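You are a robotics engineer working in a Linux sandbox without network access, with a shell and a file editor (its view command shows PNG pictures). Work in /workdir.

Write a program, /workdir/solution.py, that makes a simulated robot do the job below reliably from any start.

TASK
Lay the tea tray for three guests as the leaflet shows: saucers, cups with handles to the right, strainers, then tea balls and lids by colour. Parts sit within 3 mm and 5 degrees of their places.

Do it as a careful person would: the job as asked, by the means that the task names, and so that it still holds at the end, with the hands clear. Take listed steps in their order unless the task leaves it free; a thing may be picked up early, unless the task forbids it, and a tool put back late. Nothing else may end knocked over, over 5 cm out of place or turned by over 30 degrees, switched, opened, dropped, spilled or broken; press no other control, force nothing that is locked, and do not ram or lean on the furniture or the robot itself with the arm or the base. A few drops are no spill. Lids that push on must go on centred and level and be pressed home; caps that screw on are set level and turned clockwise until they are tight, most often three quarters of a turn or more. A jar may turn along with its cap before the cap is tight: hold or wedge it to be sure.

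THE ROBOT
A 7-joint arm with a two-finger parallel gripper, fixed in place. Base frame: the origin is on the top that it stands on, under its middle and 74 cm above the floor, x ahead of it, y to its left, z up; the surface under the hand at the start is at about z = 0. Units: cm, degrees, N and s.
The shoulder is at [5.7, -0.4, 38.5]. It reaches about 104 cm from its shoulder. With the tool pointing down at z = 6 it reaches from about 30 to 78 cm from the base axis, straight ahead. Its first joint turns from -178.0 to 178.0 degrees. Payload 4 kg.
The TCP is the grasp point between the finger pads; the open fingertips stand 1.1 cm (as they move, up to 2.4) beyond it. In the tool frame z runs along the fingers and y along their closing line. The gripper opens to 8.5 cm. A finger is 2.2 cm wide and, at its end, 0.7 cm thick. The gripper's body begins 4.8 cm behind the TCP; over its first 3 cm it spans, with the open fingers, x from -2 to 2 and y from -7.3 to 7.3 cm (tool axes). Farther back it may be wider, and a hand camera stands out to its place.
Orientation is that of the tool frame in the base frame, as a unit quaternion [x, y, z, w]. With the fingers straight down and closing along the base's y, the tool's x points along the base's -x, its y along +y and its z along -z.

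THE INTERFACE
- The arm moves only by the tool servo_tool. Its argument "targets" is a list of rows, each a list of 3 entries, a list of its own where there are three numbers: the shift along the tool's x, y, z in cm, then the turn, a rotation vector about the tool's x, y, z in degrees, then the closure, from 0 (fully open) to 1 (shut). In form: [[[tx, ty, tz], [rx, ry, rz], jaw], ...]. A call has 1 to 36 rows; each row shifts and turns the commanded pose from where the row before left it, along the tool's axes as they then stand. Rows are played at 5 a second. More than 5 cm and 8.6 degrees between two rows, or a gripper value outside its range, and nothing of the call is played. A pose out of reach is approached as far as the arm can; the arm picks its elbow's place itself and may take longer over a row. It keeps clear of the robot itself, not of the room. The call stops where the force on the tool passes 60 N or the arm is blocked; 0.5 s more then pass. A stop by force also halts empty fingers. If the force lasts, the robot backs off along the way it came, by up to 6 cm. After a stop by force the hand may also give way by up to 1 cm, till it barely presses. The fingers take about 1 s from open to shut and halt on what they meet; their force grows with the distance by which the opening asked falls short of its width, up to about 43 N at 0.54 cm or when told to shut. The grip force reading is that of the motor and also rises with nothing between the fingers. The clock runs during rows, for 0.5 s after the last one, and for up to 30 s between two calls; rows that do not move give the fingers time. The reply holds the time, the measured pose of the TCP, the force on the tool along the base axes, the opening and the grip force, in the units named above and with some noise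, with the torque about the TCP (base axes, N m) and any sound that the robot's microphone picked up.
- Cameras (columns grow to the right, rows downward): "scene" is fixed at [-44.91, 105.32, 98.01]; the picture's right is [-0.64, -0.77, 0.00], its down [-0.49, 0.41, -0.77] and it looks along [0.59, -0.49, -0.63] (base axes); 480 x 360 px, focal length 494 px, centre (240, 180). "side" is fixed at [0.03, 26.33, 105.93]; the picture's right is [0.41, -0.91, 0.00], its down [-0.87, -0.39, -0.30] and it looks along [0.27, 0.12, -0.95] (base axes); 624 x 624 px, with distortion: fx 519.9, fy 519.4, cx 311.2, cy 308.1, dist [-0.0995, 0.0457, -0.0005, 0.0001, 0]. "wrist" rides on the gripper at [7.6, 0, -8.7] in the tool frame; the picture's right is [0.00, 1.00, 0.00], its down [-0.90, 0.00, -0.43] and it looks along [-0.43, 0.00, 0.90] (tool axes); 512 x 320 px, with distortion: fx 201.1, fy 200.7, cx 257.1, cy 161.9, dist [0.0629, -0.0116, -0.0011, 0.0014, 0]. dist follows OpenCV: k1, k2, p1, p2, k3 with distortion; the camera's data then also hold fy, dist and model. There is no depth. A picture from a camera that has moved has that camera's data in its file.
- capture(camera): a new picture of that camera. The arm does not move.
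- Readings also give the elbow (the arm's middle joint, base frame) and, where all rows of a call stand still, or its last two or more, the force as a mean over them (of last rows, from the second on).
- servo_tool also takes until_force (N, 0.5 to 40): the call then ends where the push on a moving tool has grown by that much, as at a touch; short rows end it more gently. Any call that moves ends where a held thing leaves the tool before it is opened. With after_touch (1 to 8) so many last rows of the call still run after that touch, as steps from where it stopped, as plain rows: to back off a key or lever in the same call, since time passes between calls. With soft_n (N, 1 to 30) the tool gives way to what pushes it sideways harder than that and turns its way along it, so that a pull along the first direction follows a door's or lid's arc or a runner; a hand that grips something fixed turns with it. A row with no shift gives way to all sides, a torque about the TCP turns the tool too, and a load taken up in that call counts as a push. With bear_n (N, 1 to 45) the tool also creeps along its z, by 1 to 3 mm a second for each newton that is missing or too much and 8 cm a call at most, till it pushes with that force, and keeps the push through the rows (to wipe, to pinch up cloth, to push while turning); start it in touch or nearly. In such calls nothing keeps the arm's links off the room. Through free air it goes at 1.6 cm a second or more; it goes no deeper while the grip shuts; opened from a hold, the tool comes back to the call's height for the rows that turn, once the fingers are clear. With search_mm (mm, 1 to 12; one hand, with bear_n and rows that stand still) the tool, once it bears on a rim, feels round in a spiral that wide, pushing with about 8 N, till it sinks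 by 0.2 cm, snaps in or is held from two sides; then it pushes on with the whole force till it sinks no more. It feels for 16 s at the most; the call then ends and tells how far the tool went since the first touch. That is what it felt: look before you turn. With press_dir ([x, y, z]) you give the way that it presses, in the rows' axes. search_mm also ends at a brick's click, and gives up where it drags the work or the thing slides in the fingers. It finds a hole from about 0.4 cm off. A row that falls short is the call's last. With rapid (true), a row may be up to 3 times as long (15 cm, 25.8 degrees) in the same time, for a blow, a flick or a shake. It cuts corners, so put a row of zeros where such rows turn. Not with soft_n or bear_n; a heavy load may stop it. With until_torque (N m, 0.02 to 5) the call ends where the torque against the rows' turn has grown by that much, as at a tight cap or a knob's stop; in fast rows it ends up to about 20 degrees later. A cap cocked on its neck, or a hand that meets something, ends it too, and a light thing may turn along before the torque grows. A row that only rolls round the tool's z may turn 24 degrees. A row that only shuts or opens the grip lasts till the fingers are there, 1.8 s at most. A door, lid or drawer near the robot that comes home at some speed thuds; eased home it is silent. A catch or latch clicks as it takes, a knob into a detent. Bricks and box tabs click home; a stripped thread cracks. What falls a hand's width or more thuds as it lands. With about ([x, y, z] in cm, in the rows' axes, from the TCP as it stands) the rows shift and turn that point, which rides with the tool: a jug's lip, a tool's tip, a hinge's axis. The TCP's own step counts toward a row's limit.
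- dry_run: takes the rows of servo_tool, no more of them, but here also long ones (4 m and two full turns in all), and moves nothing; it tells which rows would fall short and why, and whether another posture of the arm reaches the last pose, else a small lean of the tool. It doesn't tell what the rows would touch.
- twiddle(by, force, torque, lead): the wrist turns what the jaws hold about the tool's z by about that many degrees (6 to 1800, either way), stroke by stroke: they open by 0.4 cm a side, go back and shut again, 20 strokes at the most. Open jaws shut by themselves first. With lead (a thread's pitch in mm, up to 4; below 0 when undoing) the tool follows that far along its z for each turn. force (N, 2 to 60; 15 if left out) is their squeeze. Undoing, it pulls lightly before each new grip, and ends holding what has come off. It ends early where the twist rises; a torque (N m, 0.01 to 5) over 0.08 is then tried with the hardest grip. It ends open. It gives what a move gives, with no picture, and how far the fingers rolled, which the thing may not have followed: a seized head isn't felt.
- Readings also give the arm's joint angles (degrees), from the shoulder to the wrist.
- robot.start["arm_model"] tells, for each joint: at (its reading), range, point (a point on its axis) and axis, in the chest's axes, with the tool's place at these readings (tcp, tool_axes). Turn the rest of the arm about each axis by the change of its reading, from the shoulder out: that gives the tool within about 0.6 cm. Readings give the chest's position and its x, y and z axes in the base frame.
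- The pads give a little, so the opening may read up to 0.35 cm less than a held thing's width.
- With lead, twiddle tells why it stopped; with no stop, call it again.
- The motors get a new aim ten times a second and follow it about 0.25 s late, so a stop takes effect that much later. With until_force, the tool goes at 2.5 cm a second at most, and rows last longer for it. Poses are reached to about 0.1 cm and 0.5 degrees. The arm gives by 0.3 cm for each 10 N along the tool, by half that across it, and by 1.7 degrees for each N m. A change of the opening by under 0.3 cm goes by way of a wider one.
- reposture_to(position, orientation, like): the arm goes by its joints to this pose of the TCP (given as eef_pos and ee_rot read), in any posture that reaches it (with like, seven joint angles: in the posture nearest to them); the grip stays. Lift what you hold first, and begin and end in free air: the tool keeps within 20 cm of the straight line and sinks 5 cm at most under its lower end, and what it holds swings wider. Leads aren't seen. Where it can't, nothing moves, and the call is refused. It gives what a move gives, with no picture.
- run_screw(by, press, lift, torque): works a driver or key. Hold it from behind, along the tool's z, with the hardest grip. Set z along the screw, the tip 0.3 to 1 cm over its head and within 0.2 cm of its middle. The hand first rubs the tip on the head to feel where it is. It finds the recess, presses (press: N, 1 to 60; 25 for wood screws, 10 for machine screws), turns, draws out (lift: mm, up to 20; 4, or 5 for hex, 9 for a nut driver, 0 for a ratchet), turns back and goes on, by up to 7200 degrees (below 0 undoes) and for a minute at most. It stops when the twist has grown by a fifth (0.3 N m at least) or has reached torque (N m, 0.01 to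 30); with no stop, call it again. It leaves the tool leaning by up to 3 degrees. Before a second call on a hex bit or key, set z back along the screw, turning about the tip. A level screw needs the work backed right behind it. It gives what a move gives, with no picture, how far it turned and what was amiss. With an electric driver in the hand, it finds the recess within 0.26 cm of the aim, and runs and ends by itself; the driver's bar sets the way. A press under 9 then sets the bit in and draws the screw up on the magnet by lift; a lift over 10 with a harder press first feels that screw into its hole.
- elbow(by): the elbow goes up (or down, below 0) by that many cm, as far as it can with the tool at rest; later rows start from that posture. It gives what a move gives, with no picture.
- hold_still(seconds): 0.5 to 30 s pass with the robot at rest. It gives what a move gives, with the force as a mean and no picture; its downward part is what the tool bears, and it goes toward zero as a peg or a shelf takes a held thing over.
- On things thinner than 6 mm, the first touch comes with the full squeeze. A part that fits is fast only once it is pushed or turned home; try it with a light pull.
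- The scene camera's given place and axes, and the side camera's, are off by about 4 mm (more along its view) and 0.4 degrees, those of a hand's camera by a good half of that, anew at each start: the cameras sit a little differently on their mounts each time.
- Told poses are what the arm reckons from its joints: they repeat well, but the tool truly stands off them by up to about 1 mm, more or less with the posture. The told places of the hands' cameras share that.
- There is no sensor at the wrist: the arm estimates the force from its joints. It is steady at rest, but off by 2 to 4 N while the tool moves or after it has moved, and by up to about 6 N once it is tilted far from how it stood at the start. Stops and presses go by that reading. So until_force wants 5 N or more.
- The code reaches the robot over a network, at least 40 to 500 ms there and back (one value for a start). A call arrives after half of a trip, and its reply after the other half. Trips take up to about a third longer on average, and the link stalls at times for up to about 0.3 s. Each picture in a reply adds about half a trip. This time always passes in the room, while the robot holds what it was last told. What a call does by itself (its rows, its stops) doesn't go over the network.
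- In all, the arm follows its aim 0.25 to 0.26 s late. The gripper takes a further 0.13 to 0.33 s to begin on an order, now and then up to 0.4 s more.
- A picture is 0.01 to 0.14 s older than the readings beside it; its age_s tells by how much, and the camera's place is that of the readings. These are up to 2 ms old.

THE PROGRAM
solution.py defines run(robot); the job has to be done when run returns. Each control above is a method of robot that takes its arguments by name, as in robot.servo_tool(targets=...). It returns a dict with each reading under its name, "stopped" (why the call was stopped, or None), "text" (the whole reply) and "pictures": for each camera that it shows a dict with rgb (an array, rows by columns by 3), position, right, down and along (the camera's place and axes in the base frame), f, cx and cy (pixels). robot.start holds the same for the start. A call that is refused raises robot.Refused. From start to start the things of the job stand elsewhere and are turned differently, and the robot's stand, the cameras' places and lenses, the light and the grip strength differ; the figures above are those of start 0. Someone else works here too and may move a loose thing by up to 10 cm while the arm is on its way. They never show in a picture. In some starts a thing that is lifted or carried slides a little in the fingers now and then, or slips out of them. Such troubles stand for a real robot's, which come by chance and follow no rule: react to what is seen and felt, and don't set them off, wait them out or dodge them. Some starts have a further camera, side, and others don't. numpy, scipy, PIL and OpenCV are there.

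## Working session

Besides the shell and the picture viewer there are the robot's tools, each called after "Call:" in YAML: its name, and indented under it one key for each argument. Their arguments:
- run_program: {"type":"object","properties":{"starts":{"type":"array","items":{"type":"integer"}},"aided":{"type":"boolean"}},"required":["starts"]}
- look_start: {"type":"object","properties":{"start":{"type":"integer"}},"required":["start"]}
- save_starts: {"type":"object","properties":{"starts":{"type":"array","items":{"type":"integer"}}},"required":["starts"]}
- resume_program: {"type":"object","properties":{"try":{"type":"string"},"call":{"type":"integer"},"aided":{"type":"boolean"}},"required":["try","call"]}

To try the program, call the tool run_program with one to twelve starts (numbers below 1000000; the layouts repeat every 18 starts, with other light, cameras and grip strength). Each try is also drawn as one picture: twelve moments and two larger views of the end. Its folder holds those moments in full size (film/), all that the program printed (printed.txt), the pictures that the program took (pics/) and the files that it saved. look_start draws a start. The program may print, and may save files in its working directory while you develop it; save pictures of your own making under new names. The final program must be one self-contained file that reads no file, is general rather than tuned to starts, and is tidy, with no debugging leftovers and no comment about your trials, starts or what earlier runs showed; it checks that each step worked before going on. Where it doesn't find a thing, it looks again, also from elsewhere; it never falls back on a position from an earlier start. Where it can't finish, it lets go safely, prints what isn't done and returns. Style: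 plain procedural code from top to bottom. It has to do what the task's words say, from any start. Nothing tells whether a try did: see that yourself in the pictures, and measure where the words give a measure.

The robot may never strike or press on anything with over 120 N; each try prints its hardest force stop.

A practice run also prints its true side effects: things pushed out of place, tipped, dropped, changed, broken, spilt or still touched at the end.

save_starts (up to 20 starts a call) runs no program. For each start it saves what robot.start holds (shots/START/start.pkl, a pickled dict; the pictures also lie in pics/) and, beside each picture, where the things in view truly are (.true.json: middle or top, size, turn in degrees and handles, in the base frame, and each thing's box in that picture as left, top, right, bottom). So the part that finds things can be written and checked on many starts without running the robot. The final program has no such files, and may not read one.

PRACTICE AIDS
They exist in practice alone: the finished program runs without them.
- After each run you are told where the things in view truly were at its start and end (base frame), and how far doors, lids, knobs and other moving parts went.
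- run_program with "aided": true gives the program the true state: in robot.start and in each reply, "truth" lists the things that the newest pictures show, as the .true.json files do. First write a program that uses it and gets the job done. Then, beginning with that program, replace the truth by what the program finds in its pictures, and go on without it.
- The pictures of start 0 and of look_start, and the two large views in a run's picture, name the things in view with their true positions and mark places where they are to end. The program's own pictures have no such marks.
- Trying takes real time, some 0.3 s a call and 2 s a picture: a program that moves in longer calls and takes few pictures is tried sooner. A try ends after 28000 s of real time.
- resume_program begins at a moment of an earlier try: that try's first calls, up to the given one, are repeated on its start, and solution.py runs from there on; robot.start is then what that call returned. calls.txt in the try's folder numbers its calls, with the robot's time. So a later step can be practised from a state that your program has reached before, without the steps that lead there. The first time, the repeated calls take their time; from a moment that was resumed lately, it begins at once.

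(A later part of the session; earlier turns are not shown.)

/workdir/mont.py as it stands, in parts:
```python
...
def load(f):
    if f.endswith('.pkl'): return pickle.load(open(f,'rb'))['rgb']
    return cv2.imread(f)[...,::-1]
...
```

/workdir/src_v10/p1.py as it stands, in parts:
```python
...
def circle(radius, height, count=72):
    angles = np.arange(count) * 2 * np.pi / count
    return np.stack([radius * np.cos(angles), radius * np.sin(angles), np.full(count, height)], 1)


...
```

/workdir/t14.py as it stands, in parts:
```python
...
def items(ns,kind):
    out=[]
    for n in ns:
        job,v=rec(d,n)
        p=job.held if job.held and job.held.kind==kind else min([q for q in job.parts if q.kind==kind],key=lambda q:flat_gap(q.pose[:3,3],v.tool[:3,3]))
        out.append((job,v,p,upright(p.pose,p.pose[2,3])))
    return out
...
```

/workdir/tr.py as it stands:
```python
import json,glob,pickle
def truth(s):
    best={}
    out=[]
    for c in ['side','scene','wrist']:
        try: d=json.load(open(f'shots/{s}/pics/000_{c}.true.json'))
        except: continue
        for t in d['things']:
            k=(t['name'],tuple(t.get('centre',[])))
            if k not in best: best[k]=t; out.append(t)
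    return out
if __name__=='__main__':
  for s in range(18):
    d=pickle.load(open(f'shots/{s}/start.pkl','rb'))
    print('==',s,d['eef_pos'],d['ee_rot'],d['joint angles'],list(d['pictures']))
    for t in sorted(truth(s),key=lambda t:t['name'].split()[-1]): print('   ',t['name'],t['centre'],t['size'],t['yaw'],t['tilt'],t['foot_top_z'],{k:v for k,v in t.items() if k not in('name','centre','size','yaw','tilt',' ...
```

```bash
cd /workdir && for d in runs/061_*; do echo "== $d"; cat $d/printed.txt | tail -12; done
```

```text
== runs/061_start509
The tray is laid.
== runs/061_start510
The tray is laid.
== runs/061_start511
The tray is laid.
== runs/061_start512
Looking again: the grip on the green cup has not held.
Looking again: the green cup is not where it was.
The tray is laid.
== runs/061_start513
The tray is laid.
== runs/061_start514
Looking again: the saucer is not where it was.
The tray is laid.
== runs/061_start515
Looking again: stopped in row 8: the held thing left the tool; the commanded pose is now the measured one.
Looking again: stopped in row 6: the held thing left the tool; the commanded pose is now the measured one.
The tray is laid.
== runs/061_start516
The tray is laid.
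== runs/061_start517
The tray is laid.
== runs/061_start518
Looking again: the grip on the strainer has not held.
The tray is laid.
```

View /workdir/runs/061_start515/film.png

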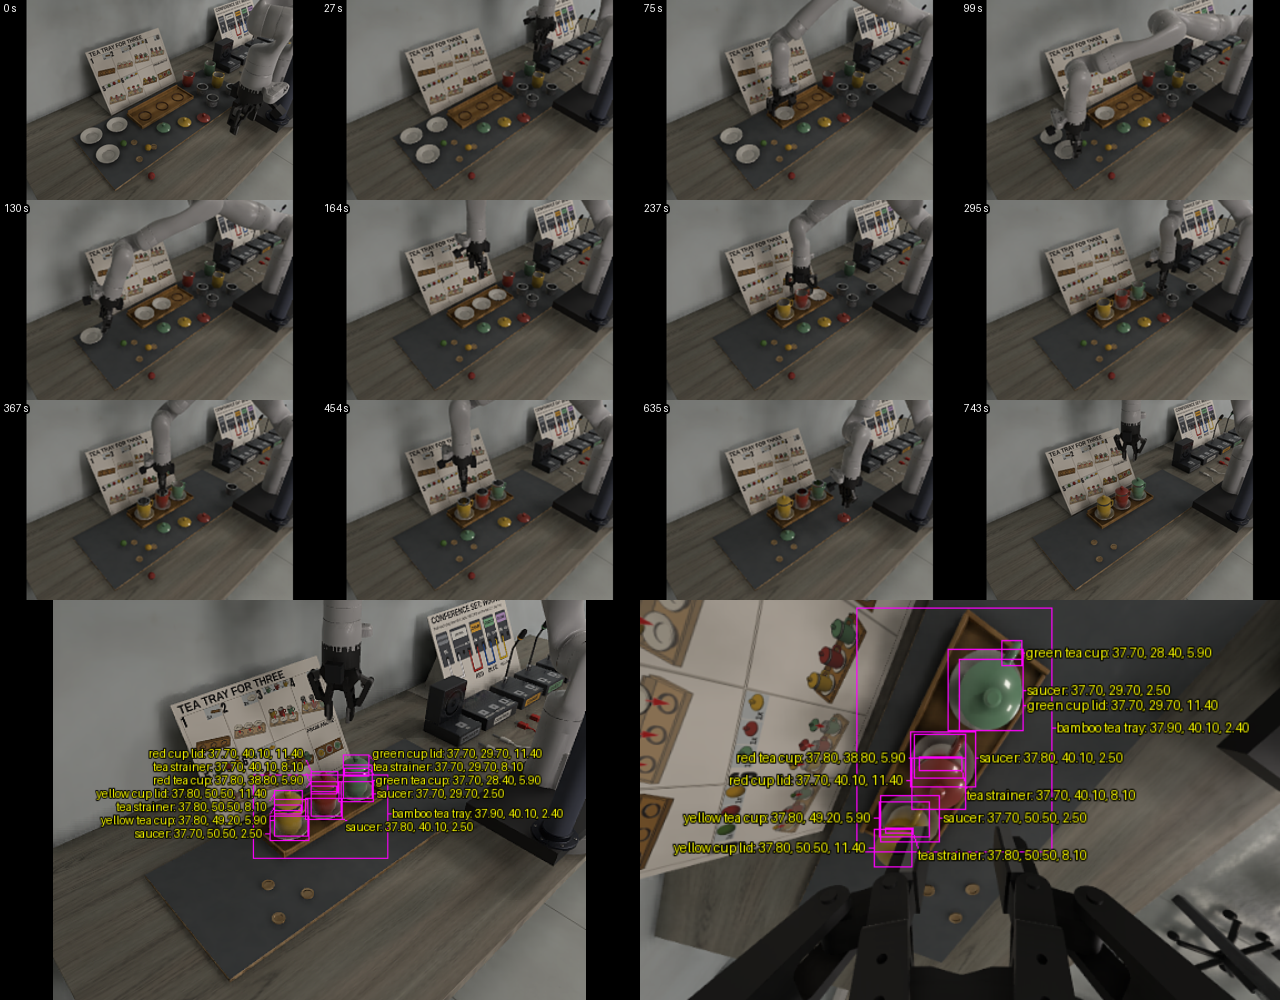

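```bash
cd /workdir && cat res.py | head -60; for d in runs/061_*; do cmp $d/solution.py solution.py && echo "$d same"; done; ls runs/061_start515/film; grep -n "left the tool" -B3 -A2 runs/061_start515/calls.txt | cut -c1-260
```

```text
# final errors from the last truth of each run
import sys,glob,pickle,numpy as np,os
from tr import truth
np.set_printoptions(precision=2,suppress=True,linewidth=200)
for d in sorted(glob.glob('runs/'+sys.argv[1]+'*')):
    T={}
    fs=sorted(glob.glob(d+'/v*.pkl'))[-2:]
    L=[t for f in fs for t in pickle.load(open(f,'rb'))['truth'] or []]
    tr=[t for t in L if 'tray' in t['name']]
    if not tr: print(d,'no truth');continue
    tr=tr[-1];a=np.radians(tr['yaw']);R=np.array([[np.cos(a),np.sin(a)],[-np.sin(a),np.cos(a)]]);out={}
    for t in L:
        k=t['name'].split()[-1]
        if k not in('saucer','cup','strainer','lid','ball'): continue
        c=np.array(t['centre'][:2])
        if k=='cup': c=c-1.25*np.array([np.cos(np.radians(t['yaw'])),np.sin(np.radians(t['yaw']))])
        l=R@(c-tr['centre'][:2])+[0,.18];i=int(np.clip(round(l[0]/10.4),-1,1));l[0]-=i*10.4
        out[k,i]=('%+.0f%+.0f'%tuple(l*100) if len(sys.argv)>2 else '%.2f'%np.hypot(*l))+('(%+d)'%(t['yaw']-tr['yaw']) if k=='cup' else '')+('T%d'%t['tilt'] if t['tilt']>1 and k!='ball' else '')
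    log=open(d+'/log.txt').read()
    print(d[5:],' | '.join(k[:2]+' '+' '.join(out.get((k,i),'-') for i in(-1,0,1)) for k in('saucer','cup','strainer','ball','lid')),'|',log.strip().split('\n')[-1][4:],'!!',log.count('!!'))
runs/061_start509 same
runs/061_start510 same
runs/061_start511 same
runs/061_start512 same
runs/061_start513 same
runs/061_start514 same
runs/061_start515 same
runs/061_start516 same
runs/061_start517 same
runs/061_start518 same
00_0s.png
01_27s.png
02_75s.png
03_99s.png
04_130s.png
05_164s.png
06_237s.png
07_295s.png
08_367s.png
09_454s.png
10_635s.png
11_743s.png
```

```bash
cd /workdir && wc -l runs/061_start515/calls.txt && head -5 runs/061_start515/calls.txt | cut -c1-250; grep -niE "stop|left|thud" runs/061_start515/calls.txt | cut -c1-250 | head -20; ls runs/061_start515/pics | wc -l; ls runs/061_start515/pics | tr '\n' ' ' | cut -c1-3000
```

```text
383 runs/061_start515/calls.txt
1 7.1 s servo_tool
2 7.3 s capture
3 12.3 s servo_tool
4 12.6 s capture
5 18.1 s servo_tool
214
000_scene.json 000_scene.png 000_side.json 000_side.png 000_wrist.json 000_wrist.png 003_wrist.json 003_wrist.png 006_wrist.json 006_wrist.png 009_wrist.json 009_wrist.png 011_wrist.json 011_wrist.png 014_wrist.json 014_wrist.png 016_wrist.json 016_wrist.png 019_wrist.json 019_wrist.png 021_wrist.json 021_wrist.png 024_wrist.json 024_wrist.png 029_wrist.json 029_wrist.png 033_wrist.json 033_wrist.png 036_wrist.json 036_wrist.png 046_wrist.json 046_wrist.png 049_wrist.json 049_wrist.png 054_wrist.json 054_wrist.png 058_wrist.json 058_wrist.png 061_wrist.json 061_wrist.png 077_wrist.json 077_wrist.png 080_wrist.json 080_wrist.png 085_wrist.json 085_wrist.png 088_wrist.json 088_wrist.png 091_wrist.json 091_wrist.png 098_wrist.json 098_wrist.png 101_wrist.json 101_wrist.png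 103_wrist.json 103_wrist.png 106_wrist.json 106_wrist.png 110_wrist.json 110_wrist.png 114_wrist.json 114_wrist.png 116_wrist.json 116_wrist.png 123_wrist.json 123_wrist.png 126_wrist.json 126_wrist.png 130_wrist.json 130_wrist.png 134_wrist.json 134_wrist.png 136_wrist.json 136_wrist.png 144_wrist.json 144_wrist.png 146_wrist.json 146_wrist.png 151_wrist.json 151_wrist.png 154_wrist.json 154_wrist.png 156_wrist.json 156_wrist.png 163_wrist.json 163_wrist.png 166_wrist.json 166_wrist.png 168_wrist.json 168_wrist.png 170_wrist.json 170_wrist.png 175_wrist.json 175_wrist.png 178_wrist.json 178_wrist.png 180_wrist.json 180_wrist.png 196_wrist.json 196_wrist.png 198_wrist.json 198_wrist.png 202_wrist.json 202_wrist.png 206_wrist.json 206_wrist.png 208_wrist.json 208_wrist.png 223_wrist.json 223_wrist.png 225_wrist.json 225_wrist.png 229_wrist.json 229_wrist.png 233_wrist.json 233_wrist.png 235_wrist.json 235_wrist.png 250_wrist.json 250_wrist.png 252_wrist.json 252_wrist.png 254_wrist.json 254_wrist.png 257_wrist.json 257_wrist.png 261_wrist.json 261_wrist.png 264_wrist.json 264_wrist.png 266_wrist.json 266_wrist.png 273_wrist.json 273_wrist.png 275_wrist.json 275_wrist.png 279_wrist.json 279_wrist.png 282_wrist.json 282_wrist.png 284_wrist.json 284_wrist.png 291_wrist.json 291_wrist.png 293_wrist.json 293_wrist.png 297_wrist.json 297_wrist.png 301_wrist.json 301_wrist.png 303_wrist.json 303_wrist.png 317_wrist.json 317_wrist.png 319_wrist.json 319_wrist.png 322_wrist.json 322_wrist.png 324_wrist.json 324_wrist.png 328_wrist.json 328_wrist.png 335_wrist.json 335_wrist.png 338_wrist.json 338_wrist.png 340_wrist.json 340_wrist.png 342_wrist.json 342_wrist.png 344_wrist.json 344_wrist.png 348_wrist.json 348_wrist.png 352_wrist.json 352_wrist.png 354_wrist.json 354_wrist.png 363_wrist.json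 363_wrist.png 365_wrist.json 365_wrist.png 374_wrist.json 374_wrist.png 376_wrist.json 376_wrist.png 378_wrist.json 378_wrist.png 380_wrist.json 380_wrist.png 382_wrist.json 382_wrist.png 387_wrist.json 387_wrist.png 390_wrist.json 390_wrist.png 392_wrist.json 392_wrist.png 401_wrist.json 401_wrist.png 403_wrist.json 403_wrist.png 407_wrist.json 407_wrist.png 411_wrist.json 411_wrist.png 413_wrist.json 
```

```bash
cd /workdir && cat > t76.py <<'E'
import glob,cv2,numpy as np
ds=sorted(glob.glob('runs/061_*'))
for k in range(0,10,4):
    rows=[]
    for d in ds[k:k+4]:
        im=cv2.imread(d+'/film.png')[600:].copy()
        cv2.putText(im,d[-3:],(4,24),0,.8,(255,255,255),2)
        rows.append(im)
    cv2.imwrite('end_%d.png'%(k//4),np.vstack(rows))
E
python3 t76.py; ls end_*.png; cat runs/061_start515/pics/413_wrist.json; grep -n "^def " solution.py | cut -c1-130
```

```text
end_0.png
end_1.png
end_2.png
{"position": [43.17, 35.05, 24.91], "right": [0.6945, -0.7195, 0.0084], "down": [-0.6527, -0.6251, 0.4281], "along": [-0.3027, -0.3029, -0.9037], "f": 201.1, "cx": 257.1, "cy": 161.9, "fy": 200.7, "dist": [0.0629, -0.0116, -0.0011, 0.0014, 0], "model": "radial", "age_s": 0.032}63:def unit(v):
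67:def limited(v, most):
71:def shift(x=0.0, y=0.0, z=0.0):
77:def turn(x=0.0, y=0.0, z=0.0):
83:def inverse(pose):
87:def apply(pose, points):
91:def turn_of(pose):
95:def bearing(v):
99:def wrap(angle):
103:def tilt_of(pose):
107:def flat_gap(a, b):
111:def swing_to(start, end):
117:def between(a, b, share):
123:def circle(radius, height, count=72):
128:def hand_down(side, lean=0.0):
133:def middle(kind, pose):
139:def fingertip(gap):
144:def finger_balls(gap, side):
156:def hand_balls(*gaps):
164:def part_balls(kind, pose):
172:def loaded_balls(job, *gaps):
178:def box(pose, corners):
183:def solids_of(parts):
190:def tray_solids(job):
198:def resting(job, but=None):
204:def obstacles(job, but=None):
212:def distance(solids, points, enough=9.0):
226:def clearance(solids, balls, poses):
233:def room_for(job, balls, poses):
244:def strain(poses):
258:def tool_pose(job):
264:def closure(gap):
268:def paced(path, step):
282:def play(job, poses, **options):
297:def follow(job, legs, step=4.0):
306:def move(job, goal, step=2.0):
310:def set_gap(job, gap):
315:def polar(pose):
324:def from_polar(around, radius, height, twist, lean_x, lean_y):
329:def route(job, goal, pull, detour):
345:def lift_clear(job, balls, poses, wanted):
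361:def travel(job, goal, gap=None):
387:def unwind(job):
405:def view_pose(job, point, away, side=None):
423:def revolved(*profile):
427:def ball_points(radius, count):
432:def slab(front, back, height):
460:def chroma(rgb):
465:def grey_of(pictures):
472:def camera_pose(picture):
479:def make_view(picture, grey):
496:def project(view, points, pose=None):
509:def sample(image, pixels):
516:def uncovered(view, blocks):
525:def changed(view, **fields):
529:def wrist_view(job, picture, gap):
553:def look(job):
560:def normals_of(pixels, ahead):
565:def rim_points(view, pose, radius, height, side):
572:def outline(view, kind, pose):
603:def in_sight(view, points, blockers):
615:def strongest(scores, offsets, reach):
625:def find_edges(view, part, pixels, normals, reach):
645:def leeway(view, pose):
650:def solve(residuals, weights, values, spread, scale):
661:def fit(part, guess, views, spread, reaches=(8, 5, 3, 2), blockers=(), axes=np.eye(4)):
704:def ring_matches(view, tray, reach, blockers=()):
729:def fit_tray(job, guess, views, spread, reaches, blockers=()):
775:def name_of(part):
779:def laid(job, kind, place):
783:def ring_of(job, place):
787:def goal_of(job, kind, place, drift=0.0):
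798:def twist_of(job, pose):
803:def on_tray(job, point):
807:def ground_at(job, point):
813:def level_grid(xs, ys):
817:def spot_tray(views):
836:def follow_tray(job, views, least=0.0):
851:def fit_leaflet(job, views):
866:def spots(job, views, colour, bands):
891:def blockers_for(job, part, pose):
904:def best_of(fits):
908:def plainest(fits):
913:def aim_handle(part, pose, views):
931:def either_way(part, pose, views):
936:def fit_standing(job, part, guess, views):
958:def bare_rim(job, place, views):
969:def shows_ball(job, part, pose, views):
978:def may_hold(job, kind, place, views):
983:def fit_seated(job, part, place, views):
996:def fit_tilted(job, part, spot, tilt, headings, views, spread=(2, 2, 1, 12, 20, 20)):
1009:def fit_lying(job, part, place, views):
1020:def fit_leaning(job, part, place, views):
1026:def fit_perched(job, part, place, views):
1032:def believed(found):
1036:def fit_upturned(job, part, place, views):
1048:def has_room(job, part, pose):
1053:def settled(fits):
1058:def fits_for(job, part, views):
1080:def find_parts(job, views):
1098:def look_from(job, point, away, side=None):
1103:def look_round(job, places):
1114:def find_tray(job):
1130:def survey(job):
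1152:def search(job, views, places):
1183:def held_as(part):
1188:def grasp(kind, lean, height, bite):
1196:def usual_grasps(kind):
1203:def way_out(kind, holds):
1212:def effort(job, part, poses, holds):
1229:def release_pose(kind, goal):
1234:def repeats(part, grasps):
1241:def choose_grasp(job, part, goal):
1255:def clear_above(job, tool, least=0):
1263:def refit(job, part, guess, view, give=STIFF):
1273:def seated(job, part, place):
1279:def see_seated(job, part, place, view):
1286:def fit_held(job, view, slid):
1297:def see_held(job):
1317:def holds_firm(job):
1331:def hover(job, part, hold):
1351:def take(job, part, hold):
1372:def lower(job, seat, slack):
1381:def centre(job, aim):
1393:def let_go(job):
1405:def see_support(job, kind, place, view):
1431:def tool_for(job, goal, side):
1439:def lookout(job, goal, seat):
1452:def choose_side(job, place):
1460:def lay(job, place, side):
1496:def in_place(job, part, place, tries):
1508:def accept(job, part, place, tries):
1526:def spare_places(job, part):
1534:def rest_for(kind, hold, tilt):
1544:def choose_spare_place(job, part, holds):
1558:def put_away(job):
1570:def aside_grasp(job, part):
1586:def set_aside(job, part):
1598:def hemming(job, part):
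1612:def dig_out(job, part):
1619:def review(job, views):
1637:def look_again(job):
1662:def in_the_way(job, part, pose):
1671:def do_step(job, kind, place, tries):
1703:def next_step(job, tries):
1713:def check_tray(job):
1727:def lay_all(job):
1750:def finish(job):
1769:def run(robot):
```

View /workdir/end_0.png

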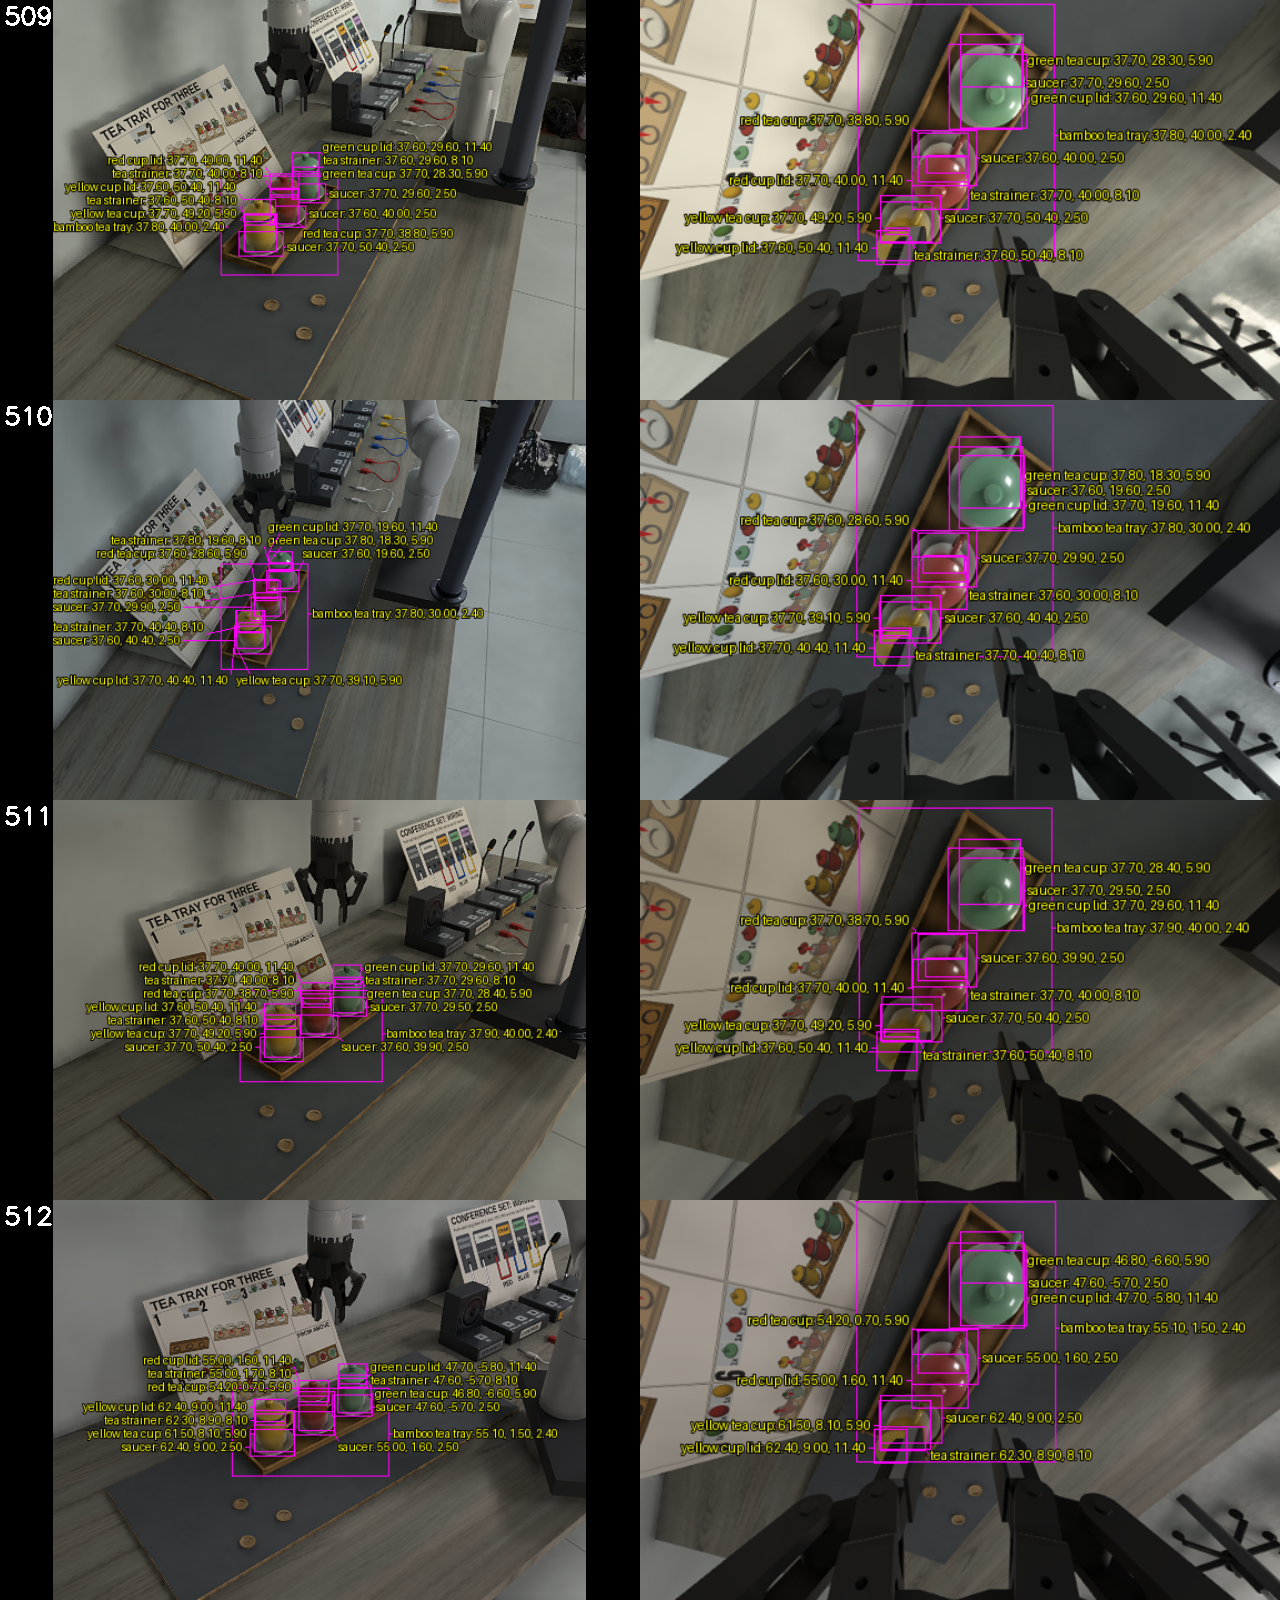

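View /workdir/end_1.png

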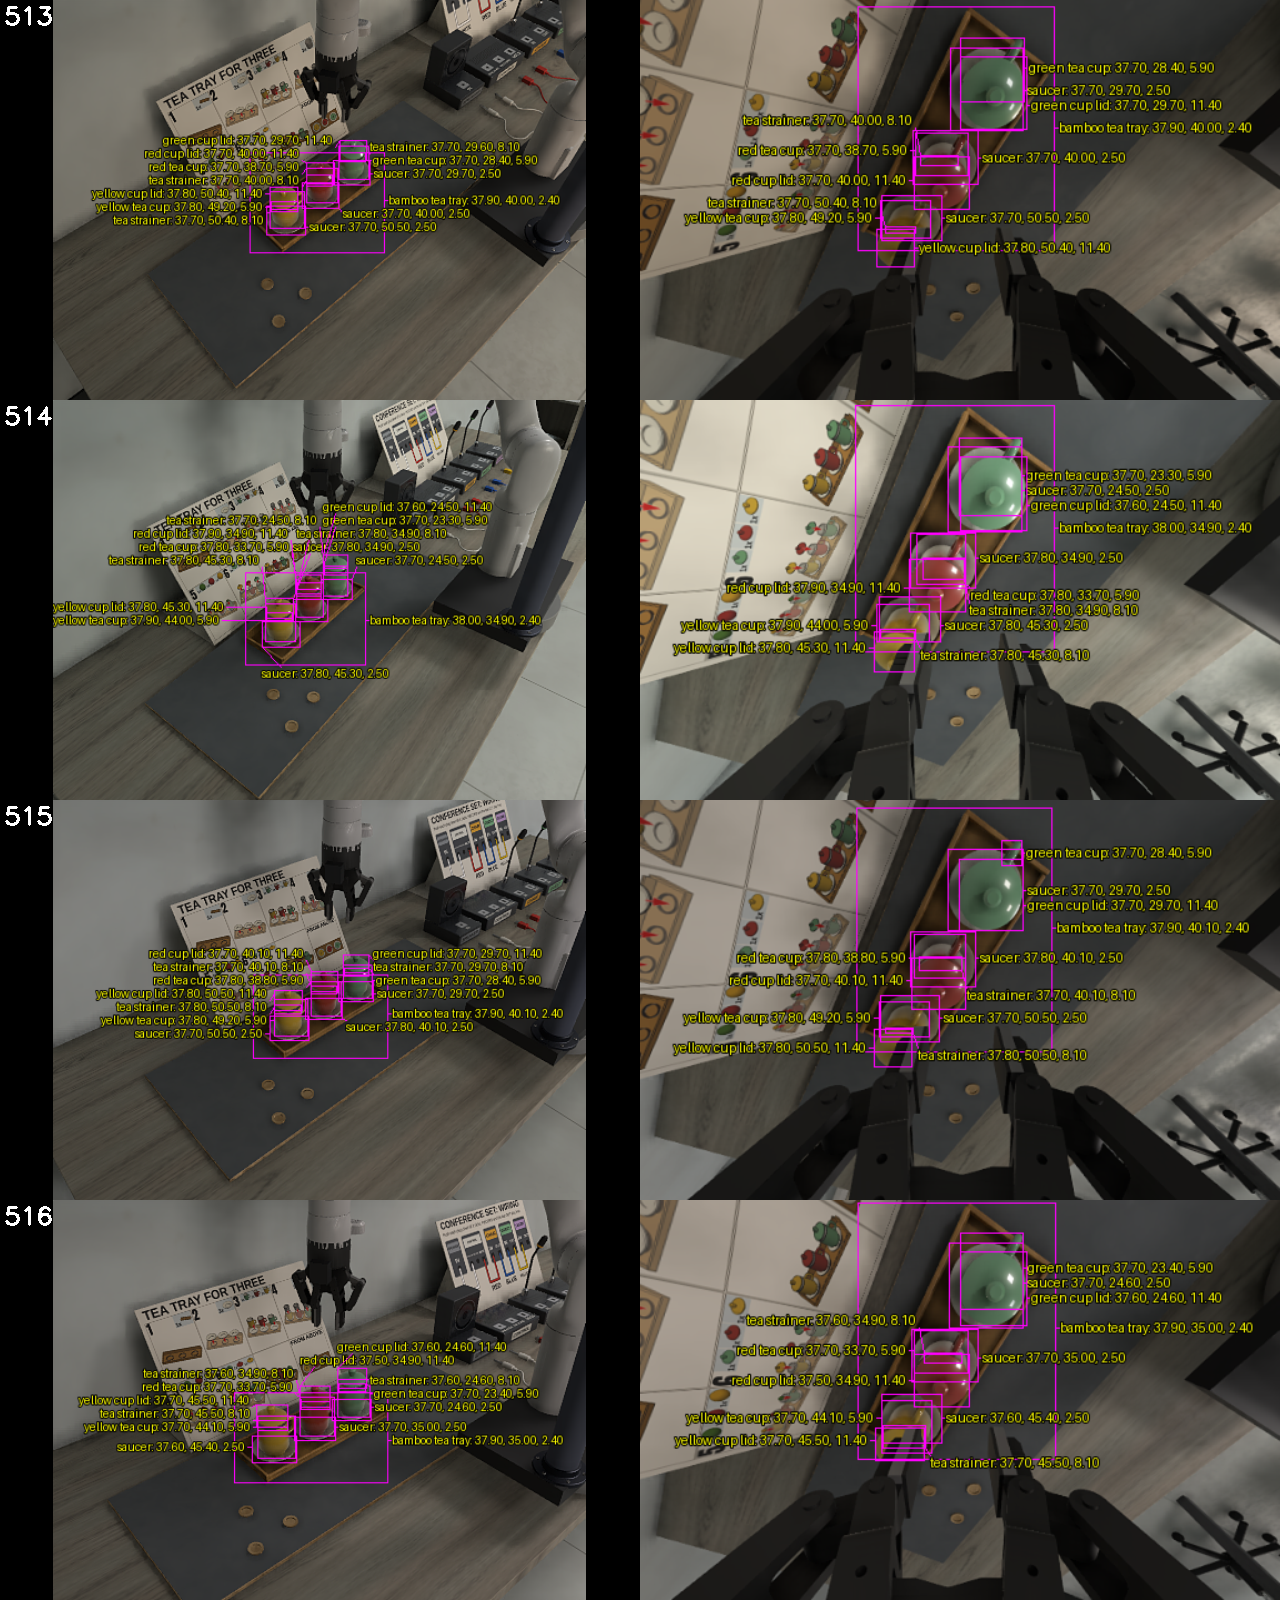

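View /workdir/end_2.png

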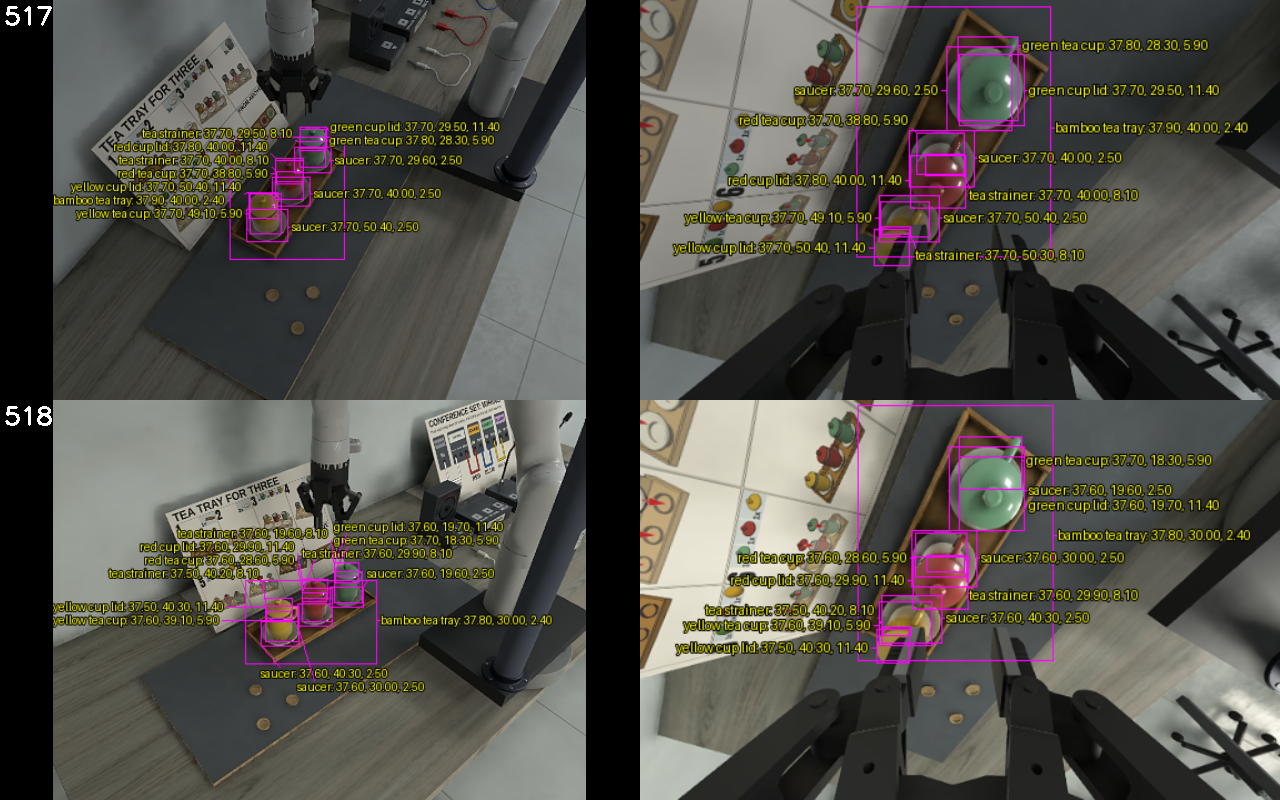

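```bash
cd /workdir && sed -n 1,62p solution.py; sed -n 783,797p solution.py
```

```text
"""Lay the tea tray for three guests: saucers, cups, strainers, tea balls and lids.

Units are cm, degrees and N. A pose is a 4 x 4 matrix in the base frame. A part's own frame
has its origin in the middle of its foot, z along its axis and, on a cup, x towards the
handle. The tray's frame has x to the right and y towards the leaflet.
"""
from collections import Counter
from contextlib import suppress
from types import SimpleNamespace

import cv2
import numpy as np
from scipy.spatial.transform import Rotation

# ---------------------------------------------------------------- the set and the robot

COLOURS = ("yellow", "red", "green")  # from left to right, as on the leaflet
RING_X = (-10.4, 0.0, 10.4)
TRAY_SIDE, TRAY_FRONT, TRAY_BACK, TRAY_WALL = 16.22, -5.55, 5.94, 0.55
TRAY_FLOOR, TRAY_RIM, TRAY_TOP = 0.6, 1.8, 2.95  # only the back wall goes to the top
TRAY_HALF = (16.25, 5.75)
MAT_TOP = 0.9

RADIUS = {"saucer": 4.4, "cup": 3.0, "strainer": 2.9, "ball": 1.3, "lid": 3.0}
HEIGHT = {"saucer": 2.0, "cup": 7.2, "strainer": 4.5, "ball": 2.6, "lid": 3.4, "tray": TRAY_TOP}
# Each part rests on the one named, with its foot this far above that one's, and sinks in so deep.
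RESTS = {"saucer": ("tray", TRAY_FLOOR, 0.45), "cup": ("saucer", 0.8, 1.2),
         "strainer": ("cup", 3.55, 3.65), "ball": ("strainer", 0.4, 4.1), "lid": ("strainer", 3.85, 0.65)}
ON_SIDE = {"cup": (90, 3.0), "strainer": (84, 2.75)}  # the tilt and the middle's height
PLAY = 0.1  # so far off the middle of its support a part still goes in
# What the hand keeps clear of, as cylinders: radius, from height, to height.
BULK = {"saucer": [(4.4, 1.1, 2.0), (2.6, 0, 1.1)], "cup": [(3.0, 0, 7.2)],
        "strainer": [(2.9, 3.7, 4.5), (2.55, 0, 3.7)], "ball": [(1.3, 0.5, 2.1), (1.0, 0, 2.6)],
        "lid": [(3.0, 0, 1.4), (2.0, 0, 1.85), (0.8, 0, 3.4)]}
HANDLE_BOX = ((2.9, -0.45, 1.9), (5.5, 0.45, 6.4))

# Furniture of the work place as boxes, round the spot where the tray is first seen.
MAT_BOX = ((-41.3, -21.7, -1), (41.3, 10.7, MAT_TOP))
FURNITURE = [((-99, -99, -9), (150, 99, 0)),  # table
             ((-99, 31.5, 0), (150, 99, 99)),  # wall
             ((49.8, -3, 0), (150, 12, 5)), ((49.6, 4.5, 0), (61.5, 10.6, 15.4)),  # conference set
             ((65, 11, 0), (150, 99, 32))]
SHELF = ((-99, 9, 63), (150, 99, 99))
LEAFLET_HALF, LEAFLET_HEIGHT, LEAFLET_FOOT, LEAFLET_LEAN = 21.0, 31.0, 12.0, 29
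STAND = [((-13, -13.5, 0), (12.5, 21.5, 10.3)), ((1, -5, 0), (11, 5, 44))]  # base frame

SHOULDER = np.array([6.0, 0.0, 38.5])
UPPER_ARM, FOREARM = 42.1, 31.4
WRIST_BACK = 31.0  # from the TCP back to the wrist's middle joint
REACH = (25.5, 72.3)  # from the shoulder to that joint
LENS = np.array([7.57, 0.0, -8.71])  # the wrist camera in the tool frame
FULL_GAP = 8.5
BARRED = 50  # the cost of a pose that is out of reach or has no room
UP = np.array([0.0, 0.0, 1.0])


class Trouble(Exception):
    """A step did not work."""


# ---------------------------------------------------------------- geometry

def ring_of(job, place):
    return apply(job.tray, [RING_X[place], 0, 0])


def goal_of(job, kind, place, drift=0.0):
    """Where to set a part so that it ends over the ring, as far as its support allows."""
    below, height, _ = RESTS[kind]
    base = ring_of(job, place)
    if below != "tray":
        support = laid(job, below, place)
        base = (support.pose if support else goal_of(job, below, place))[:3, 3]
    aside = limited((ring_of(job, place) - drift - base) * [1, 1, 0], 3 * PLAY if kind == "ball" else PLAY)
    return shift(*base + aside + height * UP) @ turn(z=bearing(job.tray[:3, 0]))
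```

```bash
cd /workdir && cat > t77.py <<'E'
import glob,json,cv2,numpy as np
tray={509:(37.8,40,-90),510:(37.8,30,-90),511:(37.9,40,-90),512:(55.1,1.5,-135),513:(37.9,40,-90),514:(38,34.9,-90),515:(37.9,40.1,-90),516:(37.9,35,-90),517:(37.9,40,-90),518:(37.8,30,-90)}
def proj(c,P):
    R=np.array([c['right'],c['down'],c['along']]);q=(np.atleast_2d(P)-c['position'])@R.T
    K=np.array([[c['f'],0,c['cx']],[0,c['fy'],c['cy']],[0,0,1.]])
    return cv2.projectPoints(q,np.zeros(3),np.zeros(3),K,np.array(c['dist'],float))[0][:,0],q[:,2]
z=0.9+0.6+0.8+3.55+0.4+1.3
cols=[]
for s,(x,y,a) in tray.items():
    a=np.radians(a);ex=np.array([np.cos(a),np.sin(a)]);ey=np.array([-np.sin(a),np.cos(a)]);row=[]
    fs=sorted(glob.glob(f'runs/061_start{s}/pics/*_wrist.json'))
    for i in(-1,0,1):
        p=np.r_[np.array([x,y])+10.4*i*ex-.18*ey,z];best=None
        for f in fs:
            c=json.load(open(f));uv,d=proj(c,p);v=np.array(c['position'])-p
            ang=np.degrees(np.arccos(v[2]/np.linalg.norm(v)))
            if d[0]<3 or ang>32 or not(40<uv[0,0]<470 and 20<uv[0,1]<215): continue
            im=cv2.imread(f[:-5]+'.png');r=c['f']*1.3/d[0]
            hsv=cv2.cvtColor(im,cv2.COLOR_BGR2HSV)
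            u0,v0=uv[0];t=np.radians(np.arange(0,360,20))
            inner=np.mean([hsv[int(v0+.5*r*np.sin(k)),int(u0+.5*r*np.cos(k)),1] for k in t])
            ring=proj(c,np.c_[p[0]+2.65*np.cos(t),p[1]+2.65*np.sin(t),0*t+z+2.8])[0]
            if (ring<0).any() or (ring>[511,319]).any(): continue
            rim=np.mean([hsv[int(b),int(a_),1] for a_,b in ring])
            if inner>60 and inner>1.6*rim: best=(f,im,uv[0],r,np.linalg.norm(v))
        if best is None: row.append(np.zeros((200,200,3),np.uint8));print(s,i,'none');continue
        f,im,uv,r,dist=best;k=100/(3.6*r)
        M=np.array([[k,0,100-k*uv[0]],[0,k,100-k*uv[1]]]);o=cv2.warpAffine(im,M,(200,200),flags=cv2.INTER_CUBIC)
        cv2.circle(o,(100,100),int(k*r*1.6/1.3),(255,255,0),1)
        cv2.putText(o,f'{s} {f[-14:-11]}',(3,14),0,.5,(255,255,255),1);row.append(o)
    cols.append(np.hstack(row))
cv2.imwrite('balls.png',np.hstack([np.vstack(cols[:5]),np.vstack(cols[5:])]))
E
python3 t77.py
```

```text
(no output)
```

View /workdir/balls.png

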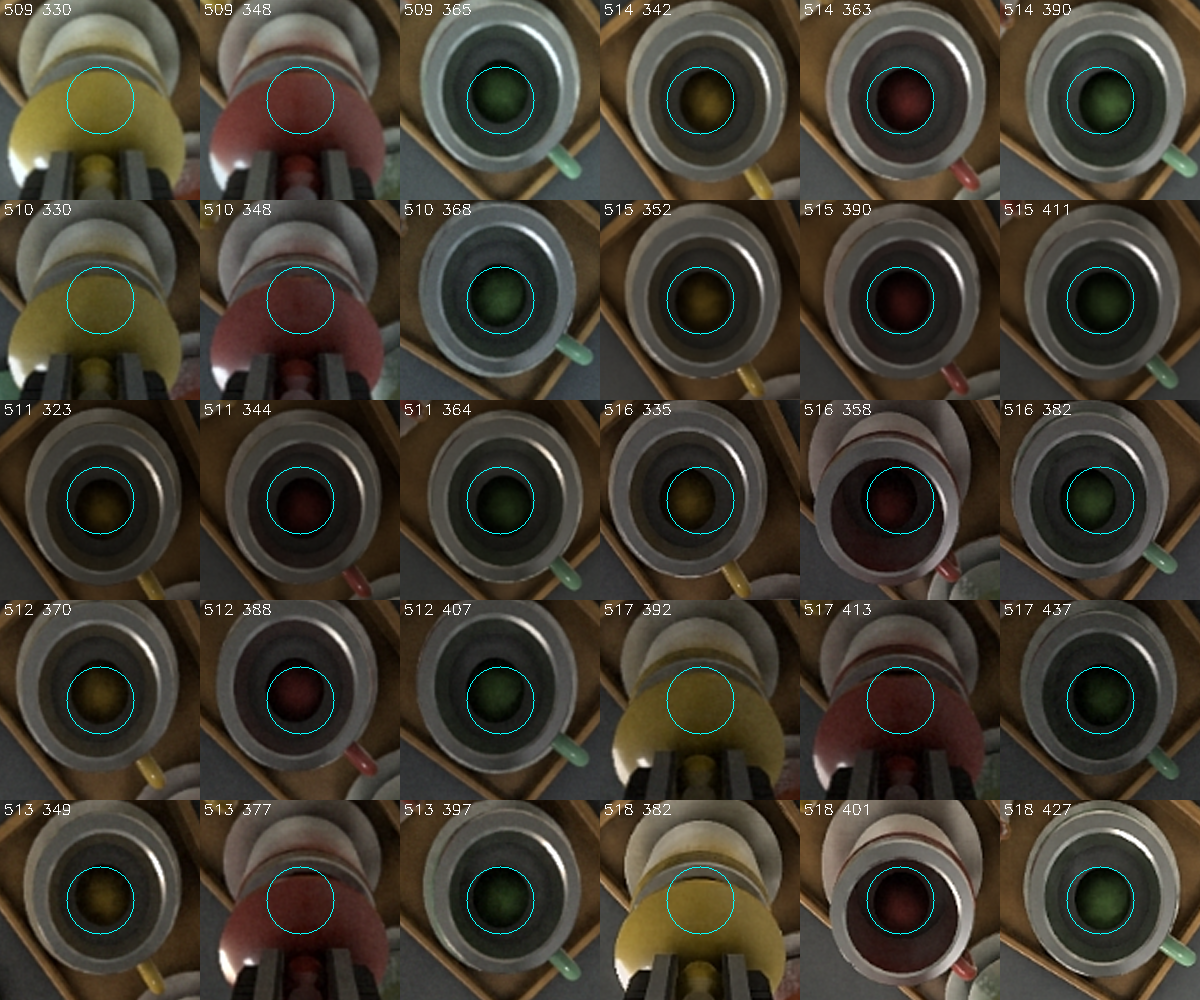

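```bash
cd /workdir && sed -i 's/ang>32/ang>14/; s/inner>60 and inner>1.6\*rim/inner>60 and inner>1.6*rim and rim<70/' t77.py && python3 t77.py
```

```text
(no output)
```

View /workdir/balls.png

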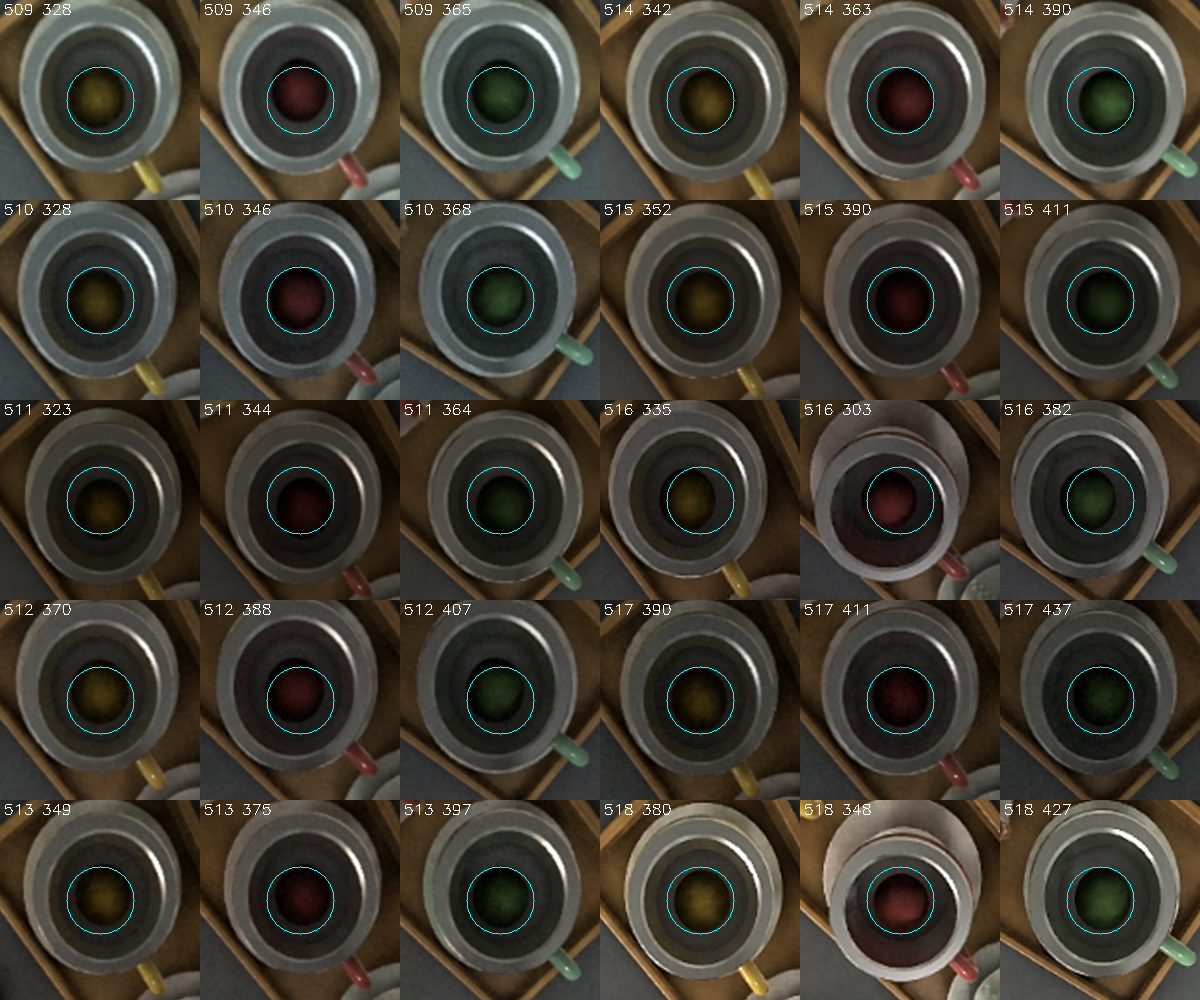

